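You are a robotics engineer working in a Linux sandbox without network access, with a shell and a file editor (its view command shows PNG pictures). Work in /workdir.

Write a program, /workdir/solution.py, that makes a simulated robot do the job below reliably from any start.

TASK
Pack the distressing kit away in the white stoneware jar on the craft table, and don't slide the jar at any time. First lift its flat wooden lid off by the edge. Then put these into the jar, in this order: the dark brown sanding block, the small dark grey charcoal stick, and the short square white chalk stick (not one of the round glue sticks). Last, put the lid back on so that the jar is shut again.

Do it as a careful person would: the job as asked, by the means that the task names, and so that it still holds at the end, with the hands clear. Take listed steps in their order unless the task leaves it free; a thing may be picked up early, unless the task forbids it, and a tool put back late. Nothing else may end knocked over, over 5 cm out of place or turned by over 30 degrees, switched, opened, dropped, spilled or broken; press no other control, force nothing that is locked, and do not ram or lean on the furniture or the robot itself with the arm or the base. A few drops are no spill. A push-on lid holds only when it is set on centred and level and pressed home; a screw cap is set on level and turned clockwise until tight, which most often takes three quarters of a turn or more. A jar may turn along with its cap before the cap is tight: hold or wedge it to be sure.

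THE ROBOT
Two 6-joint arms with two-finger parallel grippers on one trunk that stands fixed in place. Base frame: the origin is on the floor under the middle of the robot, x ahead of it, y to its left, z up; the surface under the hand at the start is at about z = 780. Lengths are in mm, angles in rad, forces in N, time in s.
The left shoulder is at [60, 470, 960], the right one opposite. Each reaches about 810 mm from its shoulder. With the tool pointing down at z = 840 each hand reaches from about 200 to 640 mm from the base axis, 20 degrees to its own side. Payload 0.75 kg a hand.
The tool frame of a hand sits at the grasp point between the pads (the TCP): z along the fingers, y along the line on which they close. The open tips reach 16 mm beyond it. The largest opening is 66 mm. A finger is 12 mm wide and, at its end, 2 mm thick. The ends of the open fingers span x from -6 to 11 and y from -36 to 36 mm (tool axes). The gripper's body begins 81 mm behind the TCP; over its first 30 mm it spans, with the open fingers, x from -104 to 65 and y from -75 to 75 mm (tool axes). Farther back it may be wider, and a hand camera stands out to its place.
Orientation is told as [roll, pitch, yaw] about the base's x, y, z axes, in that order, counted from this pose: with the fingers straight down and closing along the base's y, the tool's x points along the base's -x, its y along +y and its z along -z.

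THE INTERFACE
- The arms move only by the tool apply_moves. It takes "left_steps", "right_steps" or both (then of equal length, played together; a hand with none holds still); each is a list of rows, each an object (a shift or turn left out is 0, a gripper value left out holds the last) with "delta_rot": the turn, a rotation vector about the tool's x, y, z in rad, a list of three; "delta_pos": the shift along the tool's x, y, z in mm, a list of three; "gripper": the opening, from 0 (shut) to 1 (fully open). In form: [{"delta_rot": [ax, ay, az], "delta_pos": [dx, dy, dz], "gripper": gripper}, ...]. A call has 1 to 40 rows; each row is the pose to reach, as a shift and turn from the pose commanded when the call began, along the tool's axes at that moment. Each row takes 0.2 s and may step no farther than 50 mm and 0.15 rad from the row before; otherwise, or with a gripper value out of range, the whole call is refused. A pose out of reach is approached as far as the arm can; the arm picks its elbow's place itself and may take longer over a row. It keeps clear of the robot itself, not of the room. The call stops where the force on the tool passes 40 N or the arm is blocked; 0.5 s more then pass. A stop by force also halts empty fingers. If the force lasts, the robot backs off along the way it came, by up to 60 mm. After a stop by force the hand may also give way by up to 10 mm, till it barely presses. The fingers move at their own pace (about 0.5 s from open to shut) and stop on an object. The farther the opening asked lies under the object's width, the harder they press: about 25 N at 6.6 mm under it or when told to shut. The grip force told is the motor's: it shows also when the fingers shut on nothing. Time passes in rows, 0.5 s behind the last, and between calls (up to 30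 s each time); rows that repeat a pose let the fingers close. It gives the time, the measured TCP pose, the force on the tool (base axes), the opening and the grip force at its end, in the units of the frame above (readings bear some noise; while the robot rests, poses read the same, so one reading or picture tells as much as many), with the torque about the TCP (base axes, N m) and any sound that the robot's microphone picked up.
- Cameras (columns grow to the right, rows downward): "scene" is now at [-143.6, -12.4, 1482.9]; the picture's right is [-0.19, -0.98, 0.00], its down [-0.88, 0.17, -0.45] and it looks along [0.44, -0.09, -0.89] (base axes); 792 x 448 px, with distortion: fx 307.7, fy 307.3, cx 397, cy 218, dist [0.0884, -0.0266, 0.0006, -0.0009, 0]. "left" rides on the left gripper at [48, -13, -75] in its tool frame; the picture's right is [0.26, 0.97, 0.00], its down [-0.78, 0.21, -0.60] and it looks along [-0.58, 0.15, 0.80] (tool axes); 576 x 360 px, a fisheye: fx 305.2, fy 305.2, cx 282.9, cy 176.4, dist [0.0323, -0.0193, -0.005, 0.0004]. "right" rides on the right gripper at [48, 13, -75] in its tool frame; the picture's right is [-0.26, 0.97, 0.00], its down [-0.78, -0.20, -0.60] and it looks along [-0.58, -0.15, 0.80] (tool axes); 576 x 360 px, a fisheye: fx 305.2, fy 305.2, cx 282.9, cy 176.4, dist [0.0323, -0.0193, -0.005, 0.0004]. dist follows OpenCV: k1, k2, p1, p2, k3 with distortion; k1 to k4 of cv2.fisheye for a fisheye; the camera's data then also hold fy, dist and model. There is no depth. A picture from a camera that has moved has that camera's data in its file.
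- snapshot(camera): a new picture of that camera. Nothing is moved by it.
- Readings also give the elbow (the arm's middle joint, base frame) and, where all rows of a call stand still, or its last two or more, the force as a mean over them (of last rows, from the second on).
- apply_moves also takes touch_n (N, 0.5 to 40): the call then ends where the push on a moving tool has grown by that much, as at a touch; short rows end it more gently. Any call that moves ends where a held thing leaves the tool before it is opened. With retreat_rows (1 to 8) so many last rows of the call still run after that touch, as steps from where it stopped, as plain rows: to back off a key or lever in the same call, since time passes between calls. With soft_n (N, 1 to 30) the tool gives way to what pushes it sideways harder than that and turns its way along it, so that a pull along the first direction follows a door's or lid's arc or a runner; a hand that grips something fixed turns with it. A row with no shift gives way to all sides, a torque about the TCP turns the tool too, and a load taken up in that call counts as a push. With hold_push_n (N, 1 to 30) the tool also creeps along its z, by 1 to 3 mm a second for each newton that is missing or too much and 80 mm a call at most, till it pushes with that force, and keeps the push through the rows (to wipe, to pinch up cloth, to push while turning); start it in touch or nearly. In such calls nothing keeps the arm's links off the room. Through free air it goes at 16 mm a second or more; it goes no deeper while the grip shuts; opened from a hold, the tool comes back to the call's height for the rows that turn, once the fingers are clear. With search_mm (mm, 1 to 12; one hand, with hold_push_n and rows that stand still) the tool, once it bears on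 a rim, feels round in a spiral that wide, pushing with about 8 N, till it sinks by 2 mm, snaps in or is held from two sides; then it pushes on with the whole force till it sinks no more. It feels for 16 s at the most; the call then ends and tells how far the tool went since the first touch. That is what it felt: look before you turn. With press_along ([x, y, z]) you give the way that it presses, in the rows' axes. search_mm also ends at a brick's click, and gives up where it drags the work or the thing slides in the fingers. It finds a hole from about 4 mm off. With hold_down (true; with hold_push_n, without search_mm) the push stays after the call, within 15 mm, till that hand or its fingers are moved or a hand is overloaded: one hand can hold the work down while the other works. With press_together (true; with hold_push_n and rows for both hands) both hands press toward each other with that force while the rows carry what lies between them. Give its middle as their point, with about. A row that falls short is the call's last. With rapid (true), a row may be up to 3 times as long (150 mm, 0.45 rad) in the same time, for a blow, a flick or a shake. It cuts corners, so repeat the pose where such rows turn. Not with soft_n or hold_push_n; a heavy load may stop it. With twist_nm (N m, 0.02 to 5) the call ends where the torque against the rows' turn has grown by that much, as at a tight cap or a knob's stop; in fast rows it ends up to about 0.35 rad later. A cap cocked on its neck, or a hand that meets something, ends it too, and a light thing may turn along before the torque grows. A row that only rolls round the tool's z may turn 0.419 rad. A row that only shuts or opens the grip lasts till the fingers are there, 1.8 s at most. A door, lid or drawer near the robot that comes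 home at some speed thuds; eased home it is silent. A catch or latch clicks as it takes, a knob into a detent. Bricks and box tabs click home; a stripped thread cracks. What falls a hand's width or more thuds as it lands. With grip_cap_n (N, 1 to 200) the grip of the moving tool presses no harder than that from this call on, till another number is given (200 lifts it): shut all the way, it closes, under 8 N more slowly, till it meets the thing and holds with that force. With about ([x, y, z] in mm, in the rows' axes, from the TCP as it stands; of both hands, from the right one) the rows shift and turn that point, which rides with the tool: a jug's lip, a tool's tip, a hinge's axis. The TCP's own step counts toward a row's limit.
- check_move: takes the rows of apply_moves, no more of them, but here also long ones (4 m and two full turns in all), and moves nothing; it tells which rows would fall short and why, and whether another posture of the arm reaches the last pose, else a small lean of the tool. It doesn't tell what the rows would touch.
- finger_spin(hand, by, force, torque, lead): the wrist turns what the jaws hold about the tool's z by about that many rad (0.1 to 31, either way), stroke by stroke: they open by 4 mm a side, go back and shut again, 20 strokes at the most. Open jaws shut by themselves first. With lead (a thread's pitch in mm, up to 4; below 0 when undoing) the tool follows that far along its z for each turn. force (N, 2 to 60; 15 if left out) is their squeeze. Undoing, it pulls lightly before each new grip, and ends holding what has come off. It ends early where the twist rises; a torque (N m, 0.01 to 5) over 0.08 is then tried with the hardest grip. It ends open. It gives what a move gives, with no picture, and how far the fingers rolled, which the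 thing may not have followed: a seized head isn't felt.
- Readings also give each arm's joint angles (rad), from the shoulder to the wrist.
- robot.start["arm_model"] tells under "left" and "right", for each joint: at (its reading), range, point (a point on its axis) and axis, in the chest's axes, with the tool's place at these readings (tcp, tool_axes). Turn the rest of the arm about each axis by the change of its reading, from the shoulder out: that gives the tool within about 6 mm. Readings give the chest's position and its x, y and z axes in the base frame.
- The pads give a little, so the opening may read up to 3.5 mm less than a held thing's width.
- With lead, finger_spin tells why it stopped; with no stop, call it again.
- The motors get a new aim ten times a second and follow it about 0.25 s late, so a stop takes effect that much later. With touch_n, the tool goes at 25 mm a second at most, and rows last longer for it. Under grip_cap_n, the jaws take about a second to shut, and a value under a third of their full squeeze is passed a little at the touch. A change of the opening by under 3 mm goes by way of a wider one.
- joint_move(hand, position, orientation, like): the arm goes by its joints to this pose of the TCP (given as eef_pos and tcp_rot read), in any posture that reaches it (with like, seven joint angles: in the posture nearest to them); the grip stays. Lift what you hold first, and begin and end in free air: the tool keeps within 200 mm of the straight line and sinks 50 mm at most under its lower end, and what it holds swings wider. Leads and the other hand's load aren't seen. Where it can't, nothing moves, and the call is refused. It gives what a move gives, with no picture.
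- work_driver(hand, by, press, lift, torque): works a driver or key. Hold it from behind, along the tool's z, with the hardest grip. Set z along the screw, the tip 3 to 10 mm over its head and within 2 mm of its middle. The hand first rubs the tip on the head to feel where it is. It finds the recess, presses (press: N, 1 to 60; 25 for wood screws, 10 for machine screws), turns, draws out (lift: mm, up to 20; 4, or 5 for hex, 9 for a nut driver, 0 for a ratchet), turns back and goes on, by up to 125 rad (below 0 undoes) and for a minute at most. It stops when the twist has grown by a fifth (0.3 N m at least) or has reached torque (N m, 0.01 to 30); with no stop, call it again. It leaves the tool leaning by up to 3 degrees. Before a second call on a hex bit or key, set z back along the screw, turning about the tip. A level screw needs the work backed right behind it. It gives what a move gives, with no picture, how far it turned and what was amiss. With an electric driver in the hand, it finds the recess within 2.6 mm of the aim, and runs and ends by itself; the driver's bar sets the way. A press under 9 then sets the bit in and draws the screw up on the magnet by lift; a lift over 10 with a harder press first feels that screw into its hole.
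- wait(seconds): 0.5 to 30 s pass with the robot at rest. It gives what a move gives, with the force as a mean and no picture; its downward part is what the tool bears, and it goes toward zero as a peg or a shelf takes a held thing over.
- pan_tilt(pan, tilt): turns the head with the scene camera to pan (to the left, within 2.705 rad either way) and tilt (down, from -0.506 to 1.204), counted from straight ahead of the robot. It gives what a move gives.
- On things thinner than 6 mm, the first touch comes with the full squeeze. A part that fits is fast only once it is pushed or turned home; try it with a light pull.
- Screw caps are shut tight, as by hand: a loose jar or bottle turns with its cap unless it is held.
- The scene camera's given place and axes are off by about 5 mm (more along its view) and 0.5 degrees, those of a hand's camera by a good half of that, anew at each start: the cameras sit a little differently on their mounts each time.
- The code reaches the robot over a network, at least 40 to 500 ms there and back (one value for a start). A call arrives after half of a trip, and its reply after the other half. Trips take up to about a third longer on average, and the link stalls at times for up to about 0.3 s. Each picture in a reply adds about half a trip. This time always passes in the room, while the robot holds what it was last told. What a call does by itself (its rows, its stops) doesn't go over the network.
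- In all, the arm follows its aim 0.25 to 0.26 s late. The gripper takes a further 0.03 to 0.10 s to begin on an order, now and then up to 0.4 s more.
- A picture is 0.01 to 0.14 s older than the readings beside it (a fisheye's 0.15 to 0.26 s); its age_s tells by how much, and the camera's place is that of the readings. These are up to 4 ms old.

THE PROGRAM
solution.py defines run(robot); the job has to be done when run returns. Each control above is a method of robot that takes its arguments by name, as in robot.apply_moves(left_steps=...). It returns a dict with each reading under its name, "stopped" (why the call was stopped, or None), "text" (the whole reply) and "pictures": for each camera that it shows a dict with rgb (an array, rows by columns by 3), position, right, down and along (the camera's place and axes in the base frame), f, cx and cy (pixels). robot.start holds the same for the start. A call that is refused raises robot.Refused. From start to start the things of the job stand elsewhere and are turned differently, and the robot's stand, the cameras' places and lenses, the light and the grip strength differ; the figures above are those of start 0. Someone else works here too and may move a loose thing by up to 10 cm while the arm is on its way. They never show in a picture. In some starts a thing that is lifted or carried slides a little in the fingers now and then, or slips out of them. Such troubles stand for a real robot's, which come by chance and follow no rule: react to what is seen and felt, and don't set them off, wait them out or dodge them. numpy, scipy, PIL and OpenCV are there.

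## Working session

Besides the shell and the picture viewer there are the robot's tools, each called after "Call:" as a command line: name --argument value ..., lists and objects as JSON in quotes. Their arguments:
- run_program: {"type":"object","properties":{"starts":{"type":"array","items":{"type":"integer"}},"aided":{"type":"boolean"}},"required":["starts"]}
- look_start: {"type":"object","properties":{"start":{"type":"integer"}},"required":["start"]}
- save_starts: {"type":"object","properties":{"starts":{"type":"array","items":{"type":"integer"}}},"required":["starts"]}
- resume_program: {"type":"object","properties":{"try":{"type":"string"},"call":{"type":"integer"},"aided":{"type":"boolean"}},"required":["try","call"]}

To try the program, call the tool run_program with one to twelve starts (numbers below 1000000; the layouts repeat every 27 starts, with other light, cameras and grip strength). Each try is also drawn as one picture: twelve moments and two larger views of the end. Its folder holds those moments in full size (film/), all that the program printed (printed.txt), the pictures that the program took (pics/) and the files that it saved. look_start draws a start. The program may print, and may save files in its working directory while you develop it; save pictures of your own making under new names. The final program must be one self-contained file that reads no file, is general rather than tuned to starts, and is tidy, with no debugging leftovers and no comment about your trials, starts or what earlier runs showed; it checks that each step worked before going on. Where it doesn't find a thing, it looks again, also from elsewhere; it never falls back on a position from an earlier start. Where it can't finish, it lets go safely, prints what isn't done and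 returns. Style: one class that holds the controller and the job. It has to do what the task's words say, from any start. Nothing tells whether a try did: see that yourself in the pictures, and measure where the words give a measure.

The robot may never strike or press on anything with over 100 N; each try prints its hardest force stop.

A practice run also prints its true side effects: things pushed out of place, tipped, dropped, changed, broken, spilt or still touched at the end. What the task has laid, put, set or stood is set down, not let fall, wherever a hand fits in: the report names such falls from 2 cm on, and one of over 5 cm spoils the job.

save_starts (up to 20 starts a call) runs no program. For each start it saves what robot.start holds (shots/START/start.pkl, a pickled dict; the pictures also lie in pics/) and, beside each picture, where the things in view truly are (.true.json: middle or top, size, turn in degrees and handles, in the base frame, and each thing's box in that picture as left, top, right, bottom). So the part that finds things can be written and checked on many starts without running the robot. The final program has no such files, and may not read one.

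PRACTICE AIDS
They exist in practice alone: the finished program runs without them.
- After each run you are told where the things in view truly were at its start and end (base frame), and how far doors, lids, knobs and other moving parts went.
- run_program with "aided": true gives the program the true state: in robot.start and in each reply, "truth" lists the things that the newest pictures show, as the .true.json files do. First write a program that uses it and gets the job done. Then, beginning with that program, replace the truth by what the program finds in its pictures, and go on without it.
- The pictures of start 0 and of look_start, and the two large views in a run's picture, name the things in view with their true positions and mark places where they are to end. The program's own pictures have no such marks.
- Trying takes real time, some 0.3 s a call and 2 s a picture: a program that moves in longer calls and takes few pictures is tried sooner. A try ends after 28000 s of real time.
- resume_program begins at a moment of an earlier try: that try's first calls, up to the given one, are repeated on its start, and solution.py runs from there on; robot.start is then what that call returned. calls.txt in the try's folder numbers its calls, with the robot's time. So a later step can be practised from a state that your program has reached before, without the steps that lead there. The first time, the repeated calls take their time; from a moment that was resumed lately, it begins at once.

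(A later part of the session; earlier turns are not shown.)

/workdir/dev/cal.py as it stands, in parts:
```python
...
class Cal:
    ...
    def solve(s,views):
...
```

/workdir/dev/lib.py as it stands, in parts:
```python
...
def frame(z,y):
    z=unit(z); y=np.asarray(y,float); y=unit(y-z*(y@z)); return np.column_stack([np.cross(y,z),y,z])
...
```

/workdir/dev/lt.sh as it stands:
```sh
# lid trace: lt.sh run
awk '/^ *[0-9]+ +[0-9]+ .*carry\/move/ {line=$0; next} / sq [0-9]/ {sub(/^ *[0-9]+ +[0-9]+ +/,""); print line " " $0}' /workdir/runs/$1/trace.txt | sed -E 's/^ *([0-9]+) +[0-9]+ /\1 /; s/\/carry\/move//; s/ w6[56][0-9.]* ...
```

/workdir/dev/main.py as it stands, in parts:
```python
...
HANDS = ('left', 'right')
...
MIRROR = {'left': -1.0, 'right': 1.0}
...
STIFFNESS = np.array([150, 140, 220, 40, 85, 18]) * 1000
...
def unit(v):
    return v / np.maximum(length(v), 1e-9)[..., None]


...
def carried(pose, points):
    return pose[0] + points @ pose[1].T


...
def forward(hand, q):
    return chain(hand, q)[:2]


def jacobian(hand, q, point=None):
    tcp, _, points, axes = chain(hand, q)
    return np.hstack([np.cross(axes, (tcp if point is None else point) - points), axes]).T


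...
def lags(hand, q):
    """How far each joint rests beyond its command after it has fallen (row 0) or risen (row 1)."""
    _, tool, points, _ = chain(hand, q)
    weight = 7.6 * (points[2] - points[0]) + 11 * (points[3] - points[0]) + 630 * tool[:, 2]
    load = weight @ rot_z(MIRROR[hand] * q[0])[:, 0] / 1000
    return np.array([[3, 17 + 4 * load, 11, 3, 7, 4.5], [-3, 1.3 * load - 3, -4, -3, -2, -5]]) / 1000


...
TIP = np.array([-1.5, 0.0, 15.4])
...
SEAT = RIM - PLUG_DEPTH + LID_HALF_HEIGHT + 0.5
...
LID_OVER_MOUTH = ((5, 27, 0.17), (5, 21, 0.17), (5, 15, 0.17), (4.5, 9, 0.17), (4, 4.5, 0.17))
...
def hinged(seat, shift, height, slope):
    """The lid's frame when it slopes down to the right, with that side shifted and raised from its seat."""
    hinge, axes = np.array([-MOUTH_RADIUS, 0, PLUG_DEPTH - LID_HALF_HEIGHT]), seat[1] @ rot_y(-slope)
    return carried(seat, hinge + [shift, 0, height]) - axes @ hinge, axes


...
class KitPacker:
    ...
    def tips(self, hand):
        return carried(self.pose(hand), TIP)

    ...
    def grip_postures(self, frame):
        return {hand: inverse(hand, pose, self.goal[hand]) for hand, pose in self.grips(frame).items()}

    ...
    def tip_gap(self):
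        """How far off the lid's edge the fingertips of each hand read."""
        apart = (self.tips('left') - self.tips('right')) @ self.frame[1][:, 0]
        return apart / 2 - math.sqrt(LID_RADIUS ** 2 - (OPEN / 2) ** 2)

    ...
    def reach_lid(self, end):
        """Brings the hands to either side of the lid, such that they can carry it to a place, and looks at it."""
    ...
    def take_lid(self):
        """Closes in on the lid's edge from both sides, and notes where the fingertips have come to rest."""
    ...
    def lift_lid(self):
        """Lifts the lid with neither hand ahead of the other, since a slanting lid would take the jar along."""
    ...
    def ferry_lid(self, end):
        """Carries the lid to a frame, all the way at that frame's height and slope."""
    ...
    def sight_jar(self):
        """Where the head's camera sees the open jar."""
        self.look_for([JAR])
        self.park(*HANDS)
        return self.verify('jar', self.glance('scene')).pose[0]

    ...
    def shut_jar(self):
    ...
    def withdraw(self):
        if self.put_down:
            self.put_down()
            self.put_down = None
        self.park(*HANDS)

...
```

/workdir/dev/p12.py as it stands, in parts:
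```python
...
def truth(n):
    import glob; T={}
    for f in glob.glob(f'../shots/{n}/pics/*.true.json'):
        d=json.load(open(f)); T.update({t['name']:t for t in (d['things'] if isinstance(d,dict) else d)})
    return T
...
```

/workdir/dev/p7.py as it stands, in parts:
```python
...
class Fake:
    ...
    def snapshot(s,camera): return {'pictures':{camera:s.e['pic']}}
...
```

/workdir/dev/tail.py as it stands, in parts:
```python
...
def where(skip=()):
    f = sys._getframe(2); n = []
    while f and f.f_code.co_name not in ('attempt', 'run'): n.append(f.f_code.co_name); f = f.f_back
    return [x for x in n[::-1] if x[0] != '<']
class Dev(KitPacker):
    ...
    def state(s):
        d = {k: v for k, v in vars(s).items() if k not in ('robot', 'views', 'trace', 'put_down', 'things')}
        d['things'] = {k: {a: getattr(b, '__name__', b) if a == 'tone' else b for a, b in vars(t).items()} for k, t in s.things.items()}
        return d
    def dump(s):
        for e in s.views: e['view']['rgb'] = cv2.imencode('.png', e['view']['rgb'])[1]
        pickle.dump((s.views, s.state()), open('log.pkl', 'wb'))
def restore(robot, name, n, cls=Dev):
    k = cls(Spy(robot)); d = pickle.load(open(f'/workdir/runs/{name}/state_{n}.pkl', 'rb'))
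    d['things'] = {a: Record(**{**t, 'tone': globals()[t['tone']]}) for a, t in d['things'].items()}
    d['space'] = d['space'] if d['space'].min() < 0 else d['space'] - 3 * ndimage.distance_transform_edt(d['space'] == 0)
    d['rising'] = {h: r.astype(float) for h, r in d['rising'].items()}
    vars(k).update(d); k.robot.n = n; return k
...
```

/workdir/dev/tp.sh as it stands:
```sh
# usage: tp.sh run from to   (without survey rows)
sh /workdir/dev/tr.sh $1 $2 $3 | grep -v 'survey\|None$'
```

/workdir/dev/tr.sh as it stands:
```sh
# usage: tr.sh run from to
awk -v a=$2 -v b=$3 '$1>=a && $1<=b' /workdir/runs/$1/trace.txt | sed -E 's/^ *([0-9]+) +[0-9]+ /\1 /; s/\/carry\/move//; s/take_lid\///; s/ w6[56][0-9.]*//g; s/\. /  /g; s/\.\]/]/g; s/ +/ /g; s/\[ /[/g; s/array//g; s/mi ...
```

Call:
run_program --starts '[1005,121,1006]' --aided true

```text
start 1005: the program ran to its end; ended at 725 s after 360 calls; force stops 0; side effects: none; picture: runs/062_start1005/film.png
truly, at the start (base frame, mm): stoneware jar middle [478.0, 55.0, 841.0], turned -18.0 degrees; sanding block middle [362.0, -51.0, 792.0], turned -179.0 degrees; charcoal stick middle [635.0, -79.0, 783.0], turned 63.0 degrees; square chalk stick middle [334.0, 34.0, 785.0], turned 98.0 degrees; lid middle [478.0, 55.0, 906.0], turned -18.0 degrees; dried paint chip middle [358.0, 162.0, 781.0], turned -90.0 degrees; stained wooden star middle [518.0, 245.0, 783.0], turned -90.0 degrees; red wooden star middle [538.0, 176.0, 783.0], turned -65.0 degrees; burlap strip middle [480.0, 350.0, 781.0]; sandpaper middle [512.0, -155.0, 781.0]; cream wooden star middle [597.0, 232.0, 783.0], turned -40.0 degrees; plastic wrapper middle [602.0, 47.0, 781.0]; gingham ribbon middle [480.0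, 440.0, 780.0]
truly, at the end (base frame, mm): stoneware jar middle [482.0, 56.0, 841.0], turned -16.0 degrees; sanding block middle [362.0, -51.0, 792.0], turned -179.0 degrees; charcoal stick middle [635.0, -79.0, 783.0], turned 63.0 degrees; square chalk stick middle [334.0, 34.0, 785.0], turned 98.0 degrees; wicker basket with handle middle [447.0, -426.0, 857.0], turned -73.0 degrees; gingham ribbon middle [480.0, 440.0, 780.0]; burlap strip middle [480.0, 350.0, 781.0]; dried paint chip middle [358.0, 162.0, 781.0], turned -90.0 degrees; stained wooden star middle [518.0, 245.0, 783.0], turned -90.0 degrees; glue gun trigger middle [418.0, -686.0, 796.0], slid to -0.0 (shut 0.0, open 11.0); lid middle [482.0, 56.0, 906.0], turned -8.0 degrees
truly, parts that move: glue gun trigger slides from 0 (shut) to 11 (open) mm: -0 at the start, -0 to -0 on the way, -0 at the end; glue gun switch slides from 0 (shut) to 7 (open) mm: 0 at the start, 0 to 0 on the way, 0 at the end
take 1,1,1 | lift 1,0,0 | seat z907.0 0,0,0 | press 0,0,0
Trying again: the lid slipped from the hands.
take 1,0,1 | lift 1,1,0 | take 0,0,0 | lift 0,0,0 | seat z907.0 0,-1,0 | press 0,0,0

start 121: the program ran to its end; ended at 631 s after 276 calls; force stops 0; side effects: none; picture: runs/062_start121/film.png
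truly, at the start (base frame, mm): stoneware jar middle [430.0, 140.0, 841.0], turned -90.0 degrees; sanding block middle [393.0, 34.0, 792.0], turned -10.0 degrees; charcoal stick middle [598.0, -47.0, 783.0], turned -174.0 degrees; square chalk stick middle [304.0, 134.0, 785.0], turned -44.0 degrees; lid middle [430.0, 140.0, 906.0], turned -90.0 degrees; dried paint chip middle [308.0, 262.0, 781.0], turned -90.0 degrees; sandpaper middle [462.0, -55.0, 781.0]; red wooden star middle [488.0, 276.0, 783.0], turned -65.0 degrees; stained wooden star middle [468.0, 345.0, 783.0], turned -90.0 degrees; wicker basket with handle middle [397.0, -326.0, 857.0], turned -73.0 degrees; old brown brush middle [561.0, 87.0, 784.0], turned 2.0 degrees; cream wooden star middle [547.0, 332.0, 783.0], turned -40.0 degrees; burlap strip middle [430.0, 450.0, 781.0]; lime lid middle [672.0, -69.0, 914.0], turned -90.0 degrees
truly, at the end (base frame, mm): stoneware jar middle [428.0, 134.0, 841.0], turned -88.0 degrees; sanding block middle [393.0, 34.0, 792.0], turned -10.0 degrees; charcoal stick middle [598.0, -47.0, 783.0], turned -174.0 degrees; square chalk stick middle [304.0, 134.0, 785.0], turned -44.0 degrees; wicker basket with handle middle [397.0, -326.0, 857.0], turned -73.0 degrees; glue gun switch middle [324.0, -552.0, 812.0], slid to 0.0 (shut 0.0, open 7.0); dried paint chip middle [308.0, 262.0, 781.0], turned -90.0 degrees; burlap strip middle [430.0, 450.0, 781.0]; lid middle [428.0, 134.0, 906.0], turned -86.0 degrees; glue gun trigger middle [368.0, -586.0, 796.0], slid to -0.0 (shut 0.0, open 11.0); stained wooden star middle [468.0, 345.0, 783.0], turned -90.0 degrees; glue gun middle [379.0, -592.0, 796.0], turned -90.0 degrees; gingham ribbon middle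 [430.0, 540.0, 780.0]; red wooden star middle [488.0, 276.0, 783.0], turned -65.0 degrees; loaded glue stick middle [269.0, -669.0, 797.0], slid to 0.0 (shut 0.0, open 90.0); cream wooden star middle [547.0, 332.0, 783.0], turned -40.0 degrees
truly, parts that move: glue gun trigger slides from 0 (shut) to 11 (open) mm: -0 at the start, -0 to -0 on the way, -0 at the end; loaded glue stick slides from 0 (shut) to 90 (open) mm: 0 at the start, 0 to 0 on the way, 0 at the end; glue gun switch slides from 0 (shut) to 7 (open) mm: 0 at the start, 0 to 0 on the way, 0 at the end; heat tool switch slides from 0 (shut) to 8 (open) mm: 0 at the start, 0 to 0 on the way, 0 at the end
take -1,0,1 | lift 0,0,0 | seat z907.0 0,-2,0 | press 0,0,0
take -1,-1,1 | lift 0,0,0 | seat z907.0 0,-3,0 | press 0,0,0

start 1006: the program ran to its end; ended at 514 s after 273 calls; force stops 0; side effects: none; picture: runs/062_start1006/film.png
truly, at the start (base frame, mm): stoneware jar middle [409.0, 105.0, 841.0], turned -74.0 degrees; sanding block middle [388.0, -6.0, 792.0], turned -17.0 degrees; charcoal stick middle [511.0, 1.0, 783.0], turned -15.0 degrees; square chalk stick middle [279.0, 64.0, 785.0], turned 104.0 degrees; lid middle [409.0, 105.0, 906.0], turned -74.0 degrees; dried paint chip middle [308.0, 212.0, 781.0], turned -90.0 degrees; sandpaper middle [462.0, -105.0, 781.0]; red wooden star middle [488.0, 226.0, 783.0], turned -65.0 degrees; stained wooden star middle [468.0, 295.0, 783.0], turned -90.0 degrees; wicker basket with handle middle [397.0, -376.0, 857.0], turned -73.0 degrees; plastic wrapper middle [552.0, 97.0, 781.0]; cream wooden star middle [547.0, 282.0, 783.0], turned -40.0 degrees; burlap strip middle [430.0, 400.0, 781.0]; old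 brown brush middle [561.0, 37.0, 784.0], turned 2.0 degrees; lime lid middle [672.0, -119.0, 914.0], turned -90.0 degrees
truly, at the end (base frame, mm): stoneware jar middle [411.0, 103.0, 841.0], turned -73.0 degrees; sanding block middle [388.0, -6.0, 792.0], turned -17.0 degrees; charcoal stick middle [511.0, 1.0, 783.0], turned -15.0 degrees; square chalk stick middle [279.0, 64.0, 785.0], turned 104.0 degrees; wicker basket with handle middle [397.0, -376.0, 857.0], turned -73.0 degrees; burlap strip middle [430.0, 400.0, 781.0]; gingham ribbon middle [430.0, 490.0, 780.0]; dried paint chip middle [308.0, 212.0, 781.0], turned -90.0 degrees; lid middle [411.0, 103.0, 906.0], turned -77.0 degrees; stained wooden star middle [468.0, 295.0, 783.0], turned -90.0 degrees; glue gun trigger middle [368.0, -636.0, 796.0], slid to -0.0 (shut 0.0, open 11.0); glue gun middle [379.0, -642.0, 796.0], turned -90.0 degrees; red wooden star middle [488.0, 226.0, 783.0], turned -65.0 degrees; cream wooden star middle [547.0, 282.0, 783.0], turned -40.0 degrees; loaded glue stick middle [268.0, -719.0, 797.0], slid to 0.0 (shut 0.0, open 90.0)
truly, parts that move: glue gun trigger slides from 0 (shut) to 11 (open) mm: -0 at the start, -0 to -0 on the way, -0 at the end; loaded glue stick slides from 0 (shut) to 90 (open) mm: 0 at the start, 0 to 0 on the way, 0 at the end; glue gun switch slides from 0 (shut) to 7 (open) mm: 0 at the start, 0 to 0 on the way, 0 at the end
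take 1,0,0 | lift 0,0,0 | seat z907.0 0,-1,1 | press 0,-1,0
take 1,1,0 | lift 0,0,1 | seat z907.0 0,-1,-1 | press 0,0,0
```

```bash
cd /workdir/dev; ls ../runs | tail -4; grep -n "DONE\|HOLD" ../runs/062_start1005/trace.txt | cut -c1-150; sh lt.sh 062_start1005 | awk '($1>=56 && $1<=80) || ($1>=165 && $1<=215)' | cut -c1-140
```

```text
061_start121
062_start1005
062_start1006
062_start121
27: 47    93 DONE prepare jar (array([478.,  55., 841.]), -18.0, 0)
28: 48    93 HOLD [484.3  57.4 906.8] [105.    0.  846.5] 80 130 0.72 0.94 cost 26 t 1
101: 97   216 DONE open_jar jar (array([480.,  56., 841.]), -17.0, 0)
105: 99   218 HOLD [106.7  -3.1 847.7] [486.6  57.7 906. ] 130 80 0.72 0.94 cost 27 t 1
195:159   326 DONE shut_jar jar (array([480.,  56., 841.]), -17.0, 0)
198:163   338 HOLD [486.3  58.8 906.7] [105.    0.  846.5] 80 130 0.72 0.94 cost 27 t 1
265:209   427 DONE open_jar jar (array([482.,  57., 841.]), -16.0, 0)
269:211   428 HOLD [105.2  -2.5 847.5] [487.4  58.6 906. ] 130 80 0.72 0.94 cost 28 t 1
361:290   594 HOLD [489.   63.7 914.2] [487.4  58.6 906. ] 80 80 0.94 0.94 cost 34 t 1
459:356   712 DONE shut_jar jar (array([482.,  56., 841.]), -16.0, 0)
57 carry | l [493.2 105.5 907.5] m[0.7 1.7 -1.5] F5 e1.27 | r [477 9.9 909.8] m[0.8 -1.2 0.8] F4 e1.41 sq 0.0 gap 1.4 off [0 0 0] [0 0 0]
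58 carry | l [493.6 105.5 907.8] m[1.1 1.7 -1.2] F13 e1.27 | r [477.4 10.3 909.6] m[1.2 -0.8 0.6] F4 e1.41 sq 2.0 gap 1.2 off [0 0 0] [0 0 0
59 carry | l [494.1 105.2 908.7] m[1.6 1.4 -0.3] F5 e1.27 | r [477.9 10.2 909.6] m[1.7 -0.8 0.6] F12 e1.41 sq 4.0 gap 1.1 off [0 0 0] [0 0 0
60 carry | l [494.4 105.1 908.7] m[1.9 1.3 -0.3] F8 e1.27 | r [478.7 10 909.9] m[2.5 -1.1 0.9] F7 e1.41 sq 6.0 gap 1.1 off [0 0 0] [0 0 0]
62 carry | l [495.2 105.2 910.3] m[0.8 0.1 4.1] F14 e1.26 | r [479.5 10.6 913.1] m[0.9 0.6 5.7] F10 e1.40 sq 8.0 gap 0.9 off [0.9 0.5 -0.3] 
63 carry | l [494.8 104.9 910.4] m[0.4 -0 2.7] F15 e1.26 | r [478.9 10.2 912.8] m[0.2 -0 3.9] F10 e1.40 sq 9.0 gap 0.9 off [0.9 0.4 -0.3] [-
64 carry | l [494.6 105.2 911.2] m[0.1 0.3 2 ] F13 e1.26 | r [478.8 10.6 912.6] m[0.2 0.3 2.2] F8 e1.40 sq 9.0 gap 0.9 off [0.9 0.4 -0.3] [-
65 carry | l [494.9 104.8 911.2] m[0.4 -0.1 0.5] F10 e1.26 | r [478.6 10.5 912.5] m[-0.1 0.2 0.6] F15 e1.40 sq 9.0 gap 0.7 off [0.7 0.1 -0.3
66 carry | l [494.7 105.3 912.6] m[-0 0.6 0.4] F21 e1.26 | r [478.6 10.9 913.4] m[0.3 0.5 -0 ] F9 e1.40 sq 9.0 gap 0.8 off [0.8 0.3 -0.3] [-
67 carry | l [493.9 104.5 912.4] m[-0.6 -0.3 -1.8] F11 e1.26 | r [478.2 10.2 913.2] m[-0.3 -0.2 -2.3] F8 e1.39 sq 9.0 gap 0.7 off [0.7 0.5 -
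68 carry | l [494.7 104.6 913.3] m[0.3 -0.1 -0.9] F15 e1.25 | r [478.4 10.1 913.4] m[-0.3 -0.4 -2.1] F9 e1.39 sq 9.0 gap 0.9 off [0.9 0.2 -0
69 carry | l [494.9 104.7 913.5] m[0.2 -0.1 -0.7] F14 e1.25 | r [478.7 10.5 916.1] m[0.3 0.2 0.7] F9 e1.40 sq 9.0 gap 0.7 off [0.7 0.2 -0.3]
70 carry | l [494.4 104.3 914.6] m[-0.2 -0.4 -2.1] F14 e1.25 | r [478.2 9.7 916 ] m[-0.2 -0.7 -1.9] F15 e1.39 sq 9.0 gap 0.9 off [0.9 0.2 -0
71 carry | l [495 105.1 915.7] m[0.4 0.2 -1 ] F12 e1.25 | r [478.6 10.5 918.1] m[0.2 0.2 0.2] F8 e1.39 sq 9.0 gap 0.9 off [0.9 0.1 -0.3] [-0
72 carry | l [494.8 105.1 918.9] m[0.1 0.2 -0.8] F13 e1.25 | r [478.7 10.8 921.9] m[0.4 0.6 1 ] F7 e1.39 sq 9.0 gap 0.7 off [0.7 0.3 -0.3] [
73 carry | l [494.5 104.3 928.3] m[-0.1 -0.4 5.6] F21 e1.24 | r [478.4 10.1 921.7] m[-0 -0.3 -2.2] F12 e1.38 sq 9.0 gap 0.7 off [0.7 0.3 -0.
74 carry | l [495 104 931] m[0.5 -0.6 8.3] F11 e1.23 | r [479.1 10.2 923.1] m[0.6 -0.3 -0.8] F13 e1.38 sq 9.0 gap 0.5 off [0.5 0.3 -0.3] [-0
76 carry | l [493.5 105.3 937.8] m[-1 0.8 -2.9] F11 e1.22 | r [477.3 11.2 942 ] m[-1.2 0.5 0.1] F10 e1.36 sq 9.0 gap 0.7 off [0.7 0.2 -0.3] 
77 carry | l [392.8 90.8 939.7] m[4 -0 -1] F13 e1.78 | r [396.7 -4 947.6] m[3.3 0.5 5.6] F12 e1.61 sq 11.5 gap 0.4 off [0.4 -0.1 -0.3] [-0.4
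78 carry | l [287.6 73.6 938.5] m[4 -1.1 -2.2] F9 e2.11 | r [311.7 -17 949.2] m[3.8 0.1 7.3] F13 e1.81 sq 12.0 gap -0.2 off [-0.2 -0.1 -0.3]
79 carry | l [179.8 55.6 937 ] m[1 -0.4 -3.7] F20 e2.21 | r [223.1 -26 949.3] m[1.1 1.2 7.4] F14 e1.94 sq 13.0 gap -0.9 off [-0.9 0.4 -0.3] 
80 carry | l [76.8 35.8 937.9] m[1.8 0.7 -2.8] F21 e2.06 | r [136.9 -34.1 949.8] m[1.9 1 7.9] F17 e2.03 sq 13.6 gap -1.0 off [-1 0.6 -0.3] [
172 carry | l [494.8 105.6 910.3] m[0.4 0.9 1.3] F1 e1.27 | r [477.9 11 909.1] m[-0.1 -1 0.1] F12 e1.40 sq 0.0 gap 1.0 off [0 0 0] [0 0 0]
173 carry | l [494.9 105.4 909.1] m[0.5 0.6 0.1] F9 e1.26 | r [478.1 11.1 908.2] m[0.1 -0.9 -0.8] F13 e1.40 sq 2.0 gap 0.8 off [0 0 0] [0 0 
174 carry | l [495.3 105.4 909.6] m[1 0.7 0.6] F14 e1.26 | r [478.8 11.5 908.1] m[0.7 -0.5 -0.9] F6 e1.39 sq 4.0 gap 0.6 off [0 0 0] [0 0 0]
175 carry | l [495.5 105.4 910.3] m[1.1 0.7 1.3] F10 e1.26 | r [479.2 11.8 908.2] m[1.2 -0.2 -0.8] F6 e1.40 sq 6.0 gap 0.4 off [0 0 0] [0 0 
177 carry | l [496.4 105.6 911.4] m[0.8 0.2 3.5] F11 e1.26 | r [479.8 12 910.8] m[0.6 0.2 5.1] F11 e1.39 sq 8.0 gap 0.5 off [0.5 -0 1.3] [-0
178 carry | l [496.5 105.7 912.1] m[0.9 0.3 2.8] F17 e1.26 | r [480 11.9 911 ] m[0.9 0.2 3.8] F11 e1.39 sq 9.0 gap 0.5 off [0.5 0 1.3] [-0.5
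179 carry | l [496.8 105 915.7] m[1.2 -0.5 4.9] F11 e1.24 | r [480.1 11.8 910.9] m[1 0.1 2.2] F14 e1.39 sq 9.0 gap 0.3 off [0.3 -0.1 1.3] [-
180 carry | l [497.1 105.6 915.4] m[1.4 0.3 3.1] F16 e1.25 | r [480.6 11.7 911.8] m[1.6 -0.4 1.5] F11 e1.39 sq 9.0 gap 0.6 off [0.6 0 1.3] [
181 carry | l [496.6 104.8 915.9] m[1 -0.8 2 ] F11 e1.25 | r [480.4 11.3 911.2] m[1.3 -0.4 -0.6] F8 e1.39 sq 9.0 gap 0.4 off [0.4 0.1 1.3] [
182 carry | l [496.4 105 916.1] m[1 -0.3 0.3] F14 e1.25 | r [480.3 11.4 912.8] m[1.1 -0.5 -0.9] F10 e1.39 sq 9.0 gap 0.4 off [0.4 0.2 1.3] [
183 carry | l [495.4 105 918.1] m[0.1 -0.4 -0.2] F13 e1.24 | r [478.8 11.4 914.3] m[-0.5 -0.4 -1.9] F9 e1.39 sq 9.0 gap 0.4 off [0.4 -0.1 1.
184 carry | l [495.7 105 918.7] m[0.1 -0.4 0.4] F11 e1.24 | r [479.4 11 915.9] m[0.4 -0.8 -0.4] F9 e1.38 sq 9.0 gap 0.6 off [0.6 0.1 1.3] [-
185 carry | l [495.6 105.2 921.6] m[0.1 -0.4 0.3] F15 e1.24 | r [479.2 11.2 918.2] m[-0 -0.5 -1 ] F7 e1.38 sq 9.0 gap 0.6 off [0.6 0.1 1.3] 
186 carry | l [495 105.6 923.2] m[-0.6 -0.1 -1.1] F11 e1.24 | r [478.4 11.7 922.9] m[-0.7 0.1 0.7] F12 e1.38 sq 9.0 gap 0.6 off [0.6 0 1.3] 
188 carry | l [494.7 105.4 943.4] m[-0.9 -0.2 1.1] F19 e1.21 | r [478.1 12 938.2] m[-1 0.3 -2.1] F11 e1.36 sq 9.0 gap 0.3 off [0.3 -0.1 1.3]
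189 carry | l [392.9 90.5 944.6] m[3.2 -0.8 2.3] F12 e1.78 | r [396.1 -4.2 940.2] m[2.3 -0.8 -0 ] F12 e1.62 sq 11.5 gap 0.3 off [0.3 -0.5 1.
190 carry | l [287.1 74 943.3] m[2.7 -1.2 1 ] F13 e2.11 | r [311 -16.9 943.6] m[3 -0.3 3.4] F16 e1.81 sq 12.0 gap -0.1 off [-0.1 -0.2 1.3] [
191 carry | l [180.8 56.3 941.2] m[1.7 -0.1 -1.1] F19 e2.21 | r [224.1 -26.2 944.5] m[2.1 0.9 4.3] F16 e1.94 sq 13.0 gap -0.5 off [-0.5 0.1 
192 carry | l [76 36 939.9] m[1.1 0.4 -2.5] F25 e2.06 | r [136.3 -34.3 946.1] m[1.3 1.3 5.9] F19 e2.03 sq 13.6 gap -0.8 off [-0.8 0.5 1.3] [
193 carry | l [73.6 34.7 877 ] m[-1.3 -0.4 1.1] F20 e2.14 | r [135.8 -35.7 875.2] m[0.6 -0.5 1.5] F21 e2.09 sq 13.6 gap -0.1 off [-0.1 1.2 1
194 carry | l [72.7 34.9 864 ] m[-1.2 -0.3 1.2] F22 e2.15 | r [134.8 -35.6 861 ] m[-1.3 -0.3 0.3] F17 e2.10 sq 13.6 gap -0.1 off [-0.1 1.2 1
195 carry | l [72.1 35.1 856.2] m[-1.8 -0.1 0.4] F23 e2.15 | r [134.2 -35.5 853.9] m[-1.9 -0.3 0.1] F19 e2.10 sq 13.6 gap -0.1 off [-0.1 1.1
196 carry | l [72 34.3 854.8] m[-2 -1 5] F29 e2.16 | r [134.5 -36.2 848.1] m[-1.5 -0.9 0.3] F23 e2.10 sq 13.6 gap 0.0 off [0 1.3 1.3] [-0 -1
197 carry | l [72.3 34.7 849.6] m[-1.5 -0.6 -0.2] F10 e2.16 | r [134.7 -36.6 846.1] m[-1.5 -1.3 -1.6] F8 e2.10 sq 5.0 gap 0.3 off [0 1.3 1.3
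198 carry | l [72 34.8 848.1] m[-1.7 -0.5 -1.7] F8 e2.16 | r [135.4 -36.6 846.1] m[-0.8 -1.3 -1.6] F7 e2.10 sq 0.0 gap 0.6 off [0 1.3 1.3] [
```

```bash
cd /workdir/dev; sh lt.sh 062_start1005 | awk '($1>=132 && $1<=155) || ($1>=219 && $1<=262)' | sed 's/ off.*//; s/ carry//'| cut -c1-140; sh tp.sh 062_start1005 250 292 | grep -v "carry\|sq " | cut -c1-170
```

```text
132 | l [496.8 107.9 940.6] m[1.4 0.9 -0.4] F13 e1.21 | r [479.6 15.2 924.7] m[0.8 0.7 0.7] F15 e1.36 sq 11.5 gap 0.7
133 | l [496.1 107.5 936.3] m[0.5 0.9 1.2] F14 e1.22 | r [479.5 15 920.3] m[1.1 1 2.4] F13 e1.38 sq 11.5 gap 0.6
134 | l [495.3 106.3 930.8] m[0.1 0.4 0.2] F18 e1.22 | r [479.2 13.8 916.3] m[0.5 0.1 2.8] F10 e1.39 sq 11.5 gap 0.5
135 | l [494.5 104.9 926.8] m[-0 1.5 0.2] F12 e1.24 | r [478.1 11.8 912.8] m[-0.3 1 1.3] F8 e1.40 sq 9.0 gap 0.7
136 | l [493.7 102.4 923.9] m[-0.6 0.7 0.6] F11 e1.24 | r [477.6 9.5 910.2] m[-0.3 1.1 -0.6] F8 e1.41 sq 9.0 gap 0.5
137 | l [493.6 101.8 921.5] m[-0.6 -0.4 2.6] F10 e1.25 | r [476.7 9.7 905.7] m[-1.3 1 -4.6] F9 e1.41 sq 9.0 gap 0.2
138 | l [494.2 102.9 917.4] m[-0.7 0.1 3.3] F18 e1.25 | r [477.7 9.7 904.9] m[-0.1 -0.2 -4.4] F10 e1.41 sq 9.0 gap 0.5
139 | l [494.2 103.2 910.2] m[-0.6 -1.3 2.6] F13 e1.26 | r [476.1 11.9 903.8] m[-2.2 1.1 -2.9] F8 e1.40 sq 9.0 gap -0.6
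140 | l [492.8 101 906.3] m[-2.8 -2.3 -1.3] F7 e1.26 | r [476.9 13 905.1] m[-0.5 1 -1.6] F12 e1.40 sq 5.0 gap -2.4
141 | l [495.9 105.4 905.4] m[0.3 2.1 -2.2] F12 e1.26 | r [476.7 12.2 903.8] m[-0.8 0.2 -2.8] F12 e1.40 sq 0.0 gap 0.5
220 | l [74.1 33.6 849.2] m[-1.6 0.2 -0.3] F4 e2.15 | r [137.1 -38.7 849.4] m[0.9 -0 -0.1] F4 e2.11 sq 0.0 gap 0.9
221 | l [74.2 33.3 849.4] m[-1.5 -0.1 -0.1] F4 e2.15 | r [137.1 -38.3 849.8] m[0.9 0.4 0.3] F8 e2.11 sq 2.0 gap 0.6
222 | l [74.5 33.4 849.2] m[-1.2 -0 -0.3] F7 e2.15 | r [137.4 -37.9 849.5] m[1.2 0.8 -0 ] F6 e2.10 sq 4.0 gap 0.4
223 | l [74.8 32.7 849.8] m[-0.9 -0.7 0.3] F8 e2.15 | r [137.3 -38.1 849.6] m[1.2 0.6 0.1] F9 e2.10 sq 6.0 gap 0.1
224 | l [75.2 32.5 850.2] m[0.4 -0.2 2.9] F12 e2.15 | r [138.4 -37.7 850.8] m[1 0.4 3.7] F13 e2.10 sq 8.0 gap 0.1
225 | l [76 33.2 850.6] m[1.5 0.8 1.8] F13 e2.15 | r [138.8 -36.9 851.4] m[1.1 0.8 2.8] F15 e2.10 sq 9.0 gap -0.1
226 | l [75.9 33.5 850.3] m[1.2 1.2 0 ] F14 e2.15 | r [138 -37.3 851.1] m[0.6 0.5 1.1] F14 e2.10 sq 9.0 gap 0.0
227 | l [75.8 33.4 850.8] m[0.9 0.7 -1 ] F14 e2.15 | r [138.1 -37.2 852.1] m[1 0.9 0.5] F16 e2.10 sq 9.0 gap -0.0
228 | l [76.1 33.7 850.9] m[1.1 1.1 -2.4] F17 e2.15 | r [138.2 -36.8 854.1] m[1 1.2 1 ] F12 e2.10 sq 9.0 gap -0.1
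229 | l [75.9 33.3 851.9] m[0.9 0.7 -1.4] F14 e2.15 | r [138.2 -37.4 854.3] m[1.1 0.5 1.3] F11 e2.10 sq 9.0 gap 0.0
230 | l [75 32.6 854 ] m[0.2 -0.1 0.7] F11 e2.15 | r [138.1 -37.6 854.2] m[0.9 0.4 1.2] F12 e2.10 sq 9.0 gap 0.1
231 | l [75.2 33.4 854.2] m[0.7 1 -1.1] F13 e2.15 | r [137.5 -37.3 855.4] m[-0.1 0.5 0.3] F15 e2.10 sq 9.0 gap 0.0
232 | l [74.9 32.9 856 ] m[-0 0.2 -1.8] F14 e2.15 | r [137.2 -38 857.1] m[-0 0 -0.4] F14 e2.10 sq 9.0 gap 0.1
233 | l [74.8 32.7 856.8] m[-0.1 -0.1 -1 ] F14 e2.14 | r [137.3 -37.6 858.4] m[0.1 0.5 0.8] F16 e2.10 sq 9.0 gap -0.1
234 | l [74.6 32.9 860.6] m[-0.2 0.4 -0.1] F18 e2.14 | r [137 -37.6 860.3] m[-0.3 0.3 -0.3] F14 e2.10 sq 9.0 gap -0.0
235 | l [74.2 32.5 864.7] m[-0.6 -0.1 0.9] F15 e2.14 | r [136.7 -38.4 862.1] m[-0.6 -0.5 -1.5] F15 e2.10 sq 9.0 gap 0.1
236 | l [74.6 32.3 865.6] m[-0.3 -0.5 1.8] F14 e2.14 | r [137 -38 866.2] m[-0.2 0.1 2.7] F15 e2.10 sq 9.0 gap -0.1
237 | l [76.1 32.7 952.8] m[0.5 1.2 0.2] F15 e2.03 | r [135.8 -38.5 936.1] m[-1.3 -0.8 -0.4] F16 e2.05 sq 9.0 gap 0.1
238 | l [182.1 53.4 957.6] m[1.8 -0.9 5 ] F8 e2.18 | r [223.7 -27.9 936 ] m[0.4 0.3 -0.4] F29 e1.95 sq 13.0 gap -0.3
239 | l [288.4 74 952.3] m[2.9 0.1 -0.3] F31 e2.09 | r [311.3 -16.1 937.6] m[2.5 -0.7 1.1] F31 e1.80 sq 12.0 gap -0.0
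240 | l [393.9 92.1 953.4] m[2.7 0.3 0.8] F27 e1.76 | r [396.5 -1.3 937.2] m[2.5 -0.4 0.8] F26 e1.61 sq 10.7 gap 0.3
241 | l [499.1 107.5 955.3] m[2.3 -0.1 2.6] F26 e1.17 | r [481.7 15.6 937.2] m[2.6 -0.3 0.8] F28 e1.34 sq 7.9 gap 0.5
242 | l [484 90.6 948 ] m[-12.7 -17.2 1.3] F12 e1.20 | r [468.5 30.5 940.5] m[-10.8 14.8 10.1] F7 e1.34 sq 0.0 gap -15.9
243 | l [499.9 113.2 942.7] m[3.2 5.4 -4 ] F6 e1.20 | r [479.2 12.9 925.6] m[-0.1 -2.7 -4.8] F9 e1.36 sq 0.0 gap 4.8
244 | l [500.3 113.1 944.8] m[3.6 5.3 -1.9] F6 e1.19 | r [480.7 11.7 924.1] m[1.5 -3.9 -6.2] F7 e1.36 sq 0.0 gap 5.5
290 FIND lid [489 63.7 914.2] true (([483., 61., 914]), -4.0, 8)
290 CONFIRM jar 19 was [489.2 57.8 902 ] fit [489.9 54 902 ] tilt 0.0 sup 0.12 0.12 0.13 true (([482., 57., 841]), -16.0, 0)
290 -> False [489.2 57.8 902 ]
290 FIND jar False true (([482., 57., 841]), -16.0, 0)
290 CONFIRM sanding block 19 was [368.4 -49.5 790.5] fit [368.5 -49.9 791 ] tilt 0.6 sup 0.63 0.70 0.71 true (([362., -51., 792]), -179.0, 0)
290 -> True [368.5 -49.9 791 ]
290 CONFIRM charcoal stick 19 was [642.3 -77.2 782.2] fit [642.8 -77.7 781.4] tilt 0.4 sup 0.74 0.76 0.80 true (([635., -79., 783]), 63.0, 0)
290 -> True [642.8 -77.7 781.4]
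290 CONFIRM chalk stick 19 was [340.5 35.3 786.3] fit [340.3 35.2 786.6] tilt 1.2 sup 0.57 0.66 0.67 true (([334., 34., 785]), 98.0, 0)
290 -> True [340.3 35.2 786.6]
290 HOLD [489 63.7 914.2] [487.4 58.6 906 ] 80 80 0.94 0.94 cost 34 t 1
291 shut_jar/reach_lid/travel | l [501.1 130.3 971.5] m[0.5 0.6 -0.7] b0.90 F12 e1.29
292 shut_jar/reach_lid/travel | r [475.3 -0.3 969.7] m[-2 2.1 -2.4] b0.86 F19 e1.37
```

```bash
cd /workdir/dev; cat > x7.py <<'EOF'

class Y(Dev):
    def carry(s, *f, **o):
        try: super().carry(*f, **o)
        finally:
            s.robot.truth = {}
            t0 = s.robot.last.get('truth'); t0 = t0 and {x['name']: x for x in (t0['things'] if isinstance(t0, dict) else t0)}.get('lid')
            if s.frame[0][2] > 865 or s.force < 8 and s.force > 5:
                s.robot.snapshot(camera='scene'); t = s.robot.truth.get('lid')
                mid = (s.tips('left') + s.tips('right')) / 2
                print(s.robot.n, where()[-1], 'sq %.1f' % s.force, mid.round(), t and (np.array(t['centre']) - mid, t['yaw'], t['tilt']), 'move:', t0 and t0['centre'])
def run(robot):
    k = restore(robot, '062_start1005', 209, Y)
    try: k.withdraw(); k.shut_jar()
    except InterruptedError as e: print(e)
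    finally: k.dump()
EOF
cat main.py tail.py x7.py > ../solution.py; sed -n 205,213p ../runs/062_start1005/calls.txt | cut -c1-100
```

```text
205 418.1 s joint_move
206 424.7 s apply_moves
207 425.6 s joint_move
208 426.8 s wait
209 426.9 s snapshot
210 428.3 s wait
211 428.5 s snapshot
212 436.3 s apply_moves
213 442.9 s apply_moves
```

Call:
resume_program --try "062_start1005" --call 209 --aided true

```text
start 1005: the program ran to its end; ended at 496 s after 41 calls; force stops 0; side effects: none; picture: runs/063_start1005/film.png
truly, at the start (base frame, mm): stoneware jar middle [478.0, 55.0, 841.0], turned -18.0 degrees; sanding block middle [362.0, -51.0, 792.0], turned -179.0 degrees; charcoal stick middle [635.0, -79.0, 783.0], turned 63.0 degrees; square chalk stick middle [334.0, 34.0, 785.0], turned 98.0 degrees; lid middle [478.0, 55.0, 906.0], turned -18.0 degrees; dried paint chip middle [358.0, 162.0, 781.0], turned -90.0 degrees; stained wooden star middle [518.0, 245.0, 783.0], turned -90.0 degrees; red wooden star middle [538.0, 176.0, 783.0], turned -65.0 degrees; burlap strip middle [480.0, 350.0, 781.0]; sandpaper middle [512.0, -155.0, 781.0]; cream wooden star middle [597.0, 232.0, 783.0], turned -40.0 degrees; plastic wrapper middle [602.0, 47.0, 781.0]; gingham ribbon middle [480.0, 440.0, 780.0]
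truly, at the end (base frame, mm): stoneware jar middle [482.0, 57.0, 841.0], turned -16.0 degrees; sanding block middle [362.0, -51.0, 792.0], turned -179.0 degrees; square chalk stick middle [334.0, 34.0, 785.0], turned 98.0 degrees; lid middle [482.0, 60.0, 914.0], turned -5.0 degrees; red wooden star middle [538.0, 176.0, 783.0], turned -65.0 degrees; old brown brush middle [611.0, -13.0, 784.0], turned 2.0 degrees; plastic wrapper middle [602.0, 47.0, 781.0]; dried paint chip middle [358.0, 162.0, 781.0], turned -90.0 degrees; stained wooden star middle [518.0, 245.0, 783.0], turned -90.0 degrees; sandpaper middle [512.0, -155.0, 781.0]; cream wooden star middle [597.0, 232.0, 783.0], turned -40.0 degrees; palette dish middle [704.0, 43.0, 789.0], turned -90.0 degrees; white cap middle [730.0, -89.0, 873.0], turned -70.0 degrees; burlap strip middle [480.0, 350.0, 781.0]; lime lid middle [722.0, -169.0, 914.0], turned -90.0 degrees; rinse jar middle [722.0, -169.0, 849.0], turned -90.0 degrees
truly, parts that move: glue gun trigger slides from 0 (shut) to 11 (open) mm: -0 at the start, -0 to -0 on the way, -0 at the end
224 squeeze sq 6.0 [106.  -3. 849.] (array([-4.8, -0.1, -2.3]), 40.0, 0) move: [101.0, -3.0, 847.0]
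240 ferry_lid sq 9.0 [105.  -3. 944.] (array([-5.1, -0.2, -2.2]), 39.0, 11) move: [100.0, -3.0, 942.0]
242 ferry_lid sq 13.0 [203.  12. 947.] (array([-5.6, -0.2, -3. ]), 27.0, 12) move: [197.0, 12.0, 944.0]
244 ferry_lid sq 12.0 [301.  30. 943.] (array([-5.5, -1. , -2.2]), 15.0, 7) move: [295.0, 29.0, 941.0]
246 ferry_lid sq 10.7 [394.  46. 945.] (array([-5.1, -1.8, -2.5]), 2.0, 9) move: [389.0, 44.0, 942.0]
248 ferry_lid sq 7.9 [489.  62. 943.] (array([-5.8, -2. , -3.9]), -11.0, 9) move: [483.0, 60.0, 939.0]
250 seat_lid sq 0.0 [477.  60. 944.] (array([  5.3,   0.2, -29.8]), -5.0, 8) move: [482.0, 60.0, 914.0]
the lid slipped from the hands
```

```bash
cd /workdir/dev; grep -n "^TIP\|^LID_\|^PLUG\|^FINGER\|^SEAT\|^RIM\|^MOUTH\|^JAR_R\|^PINCH" main.py; cat > x7.py <<'EOF'

C_FRIC=np.array([.32,2.07,1.83,0,.49,.02])
class Y(Dev):
    def lid(s, w):
        t = s.robot.last.get('truth'); t = t and {x['name']: x for x in (t['things'] if isinstance(t, dict) else t)}.get('lid')
        l, r = s.tips('left'), s.tips('right'); mid = (l + r) / 2; ax = unit(l - r); o = ''
        for h in HANDS:
            fallen, risen = lags(h, s.read[h]); off = s.sent[h] - s.read[h] + (fallen + risen) / 2
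            J = jacobian(h, s.read[h], carried(forward(h, s.read[h]), TIP))[:3]
            F = np.linalg.solve(J / STIFFNESS @ J.T, J @ off)
            o += ' | %s sq %.1f F %s off %s' % (h[0], MIRROR[h] * F @ ax, F.round(), (1000 * off).round().astype(int))
        print(s.robot.n, w, 'z %.1f %.1f gap %.1f' % (l[2], r[2], s.tip_gap()), t and (np.array(t['centre']) - mid, t['yaw'], t['tilt']), o)
    def save(s): pickle.dump(s.state(), open('state_%d.pkl' % s.robot.n, 'wb'))
EOF
cat > x8.py <<'EOF'
def run(robot):
    k = restore(robot, '062_start1005', 209, Y)
    try:
        k.withdraw(); k.seat = np.r_[(k.sight_jar() + k.seat_shift)[:2], SEAT]
        k.reach_lid(k.seat); k.take_lid(); k.lift_lid(); k.lid('lifted')
        k.ferry_lid(hinged(k.hold.end, *LID_OVER_MOUTH[0])); k.lid('ferried'); k.save()
        for h in HANDS: print(h, k.rising[h], (1000 * k.bias[h]).round().tolist(), (1000 * (k.grip_postures(hinged(k.hold.end, *LID_OVER_MOUTH[1]))[h] - k.goal[h])).round())
        k.force = 11.5; k.carry(k.frame, step=2, relax=False); k.lid('11.5')
        k.carry(k.frame, step=2); k.lid('relax')
        for way in LID_OVER_MOUTH[1:]: k.carry(hinged(k.hold.end, *way), step=3, learn=.65); k.lid('down')
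    except InterruptedError as e: k.lid(e)
    finally: k.dump()
EOF
cat main.py tail.py x7.py x8.py > ../solution.py
```

```text
297:TIP = np.array([-1.5, 0.0, 15.4])
298:PINCH = np.array([3.5, 0.0, 12.0])
300:FINGER_END = ((15.4, -1.5, 8.4, 0.0, 1.9), (-20.0, -14.1, 15.2, 3.4, 18.2))
301:FINGER = (hull_of(*FINGER_END, (-35, -21, 18.5, 4, 23), step=6.0),
382:JAR_RADIUS, MOUTH_RADIUS, JAR_FLOOR, RIM = 55.5, 50.0, 784.0, 902.0
388:LID_RADIUS, LID_HALF_HEIGHT, PLUG_DEPTH = 57.5, 13.5, 10.0
389:SEAT = RIM - PLUG_DEPTH + LID_HALF_HEIGHT + 0.5
390:LID_REST = np.array([105.0, 0.0, DECK + LID_HALF_HEIGHT])  # where both hands reach the lid with ease
391:LID_ON_JAR, LID_ON_DECK, LID_ON_TABLE = LID = [
617:LID_LIFT = 32.0
621:LID_OVER_MOUTH = ((5, 27, 0.17), (5, 21, 0.17), (5, 15, 0.17), (4.5, 9, 0.17), (4, 4.5, 0.17))
622:LID_INTO_MOUTH = ((1, 2.5, 0.15), (-1.5, 2, 0.12), (-1.5, 1.5, 0.08), (-1, 0.5, 0.04), (0, -2, 0))
```

Call:
resume_program --try "062_start1005" --call 209 --aided true

```text
start 1005: the program ran to its end; ended at 505 s after 41 calls; force stops 0; side effects: stoneware jar/cap is still touched; picture: runs/064_start1005/film.png
truly, at the start (base frame, mm): stoneware jar middle [478.0, 55.0, 841.0], turned -18.0 degrees; sanding block middle [362.0, -51.0, 792.0], turned -179.0 degrees; charcoal stick middle [635.0, -79.0, 783.0], turned 63.0 degrees; square chalk stick middle [334.0, 34.0, 785.0], turned 98.0 degrees; lid middle [478.0, 55.0, 906.0], turned -18.0 degrees; dried paint chip middle [358.0, 162.0, 781.0], turned -90.0 degrees; stained wooden star middle [518.0, 245.0, 783.0], turned -90.0 degrees; red wooden star middle [538.0, 176.0, 783.0], turned -65.0 degrees; burlap strip middle [480.0, 350.0, 781.0]; sandpaper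 middle [512.0, -155.0, 781.0]; cream wooden star middle [597.0, 232.0, 783.0], turned -40.0 degrees; plastic wrapper middle [602.0, 47.0, 781.0]; gingham ribbon middle [480.0, 440.0, 780.0]
truly, at the end (base frame, mm): stoneware jar middle [482.0, 57.0, 841.0], turned -16.0 degrees; sanding block middle [362.0, -51.0, 792.0], turned -179.0 degrees; square chalk stick middle [334.0, 34.0, 785.0], turned 98.0 degrees; lid middle [483.0, 59.0, 916.0], turned -10.0 degrees; red wooden star middle [538.0, 176.0, 783.0], turned -65.0 degrees; old brown brush middle [611.0, -13.0, 784.0], turned 2.0 degrees; plastic wrapper middle [602.0, 47.0, 781.0]; stained wooden star middle [518.0, 245.0, 783.0], turned -90.0 degrees; sandpaper middle [512.0, -155.0, 781.0]; dried paint chip middle [358.0, 162.0, 781.0], turned -90.0 degrees; cream wooden star middle [597.0, 232.0, 783.0], turned -40.0 degrees; palette dish middle [704.0, 43.0, 789.0], turned -90.0 degrees; white cap middle [730.0, -89.0, 873.0], turned -70.0 degrees; burlap strip middle [480.0, 350.0, 781.0]; lime lid middle [722.0, -169.0, 914.0], turned -90.0 degrees; rinse jar middle [722.0, -169.0, 849.0], turned -90.0 degrees
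truly, parts that move: glue gun trigger slides from 0 (shut) to 11 (open) mm: -0 at the start, -0 to -0 on the way, -0 at the end
239 lifted z 866.0 863.4 gap 0.2 (array([-5.3, -0. , -2.7]), 40.0, 1)  | l sq 10.7 F [ 7. -8. -1.] off [-16  -2 -12 -27   7   1] | r sq 11.7 F [-7.  9. -0.] off [23  0 -5 28 12  2]
244 ferried z 955.2 935.8 gap 0.4 (array([-4.8, -1.6, -4.5]), -11.0, 12)  | l sq 9.2 F [ 1. -9. -4.] off [23 20 -2 21  1 -6] | r sq 16.8 F [ 8. 17. -3.] off [ 21  14 -25   1  -4  18]
left [0. 1. 0. 0. 1. 0.] [[-2.0, 3.0, 5.0, -3.0, -5.0, -6.0], [2.0, 1.0, 4.0, 12.0, 2.0, 9.0]] [ -0.   5.  12.   4. -12. -12.]
right [0. 1. 0. 0. 0. 1.] [[1.0, 1.0, 2.0, -8.0, -4.0, 2.0], [-5.0, -1.0, 0.0, -6.0, -2.0, -5.0]] [  0.   8.   7.  16.  -8. -21.]
245 11.5 z 954.8 936.2 gap 0.4 (array([-5.3, -1.1, -3.5]), -11.0, 12)  | l sq 12.7 F [ -1. -12.  -4.] off [36 19  0 33 -1 -6] | r sq 19.2 F [ 7. 19. -2.] off [ 27  11 -24  21  -5   6]
246 relax z 954.9 936.5 gap 0.4 (array([-5.6, -1.4, -3.7]), -11.0, 11)  | l sq 9.4 F [-4. -9. -1.] off [37 -1  7 28 -2 -7] | r sq 11.8 F [ 0. 12.  2.] off [ 33 -11 -14  22   0   0]
247 down z 947.3 933.6 gap 0.4 (array([-5. , -1.3, -3.5]), -11.0, 8)  | l sq 11.3 F [ -2. -11.  -1.] off [38  3 -3 36  1 -7] | r sq 10.8 F [ 0. 11.  1.] off [ 29  -8 -11  26   3  -4]
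248 down z 939.4 927.9 gap 0.4 (array([-5.8, -1.6, -3.7]), -10.0, 7)  | l sq 11.8 F [ -1. -12.  -0.] off [39  1 -3 38 -4 -5] | r sq 11.7 F [ 1. 12.  1.] off [ 29  -6 -13  21   1   9]
249 down z 935.0 919.4 gap 0.5 (array([-5.5, -0.8, -6.2]), -10.0, 10)  | l sq 11.7 F [ -2. -12.  -1.] off [39  4 -8 33  2  3] | r sq 11.1 F [ 1. 11.  1.] off [ 28  -9 -12  23  -1   6]
250 down z 931.7 914.5 gap 0.4 (array([-5.1, -1. , -7.1]), -10.0, 11)  | l sq 11.1 F [ -1. -11.  -1.] off [36  5 -6 32  2 -2] | r sq 12.9 F [ 2. 13.  1.] off [ 29  -7 -18  17   3   8]
```

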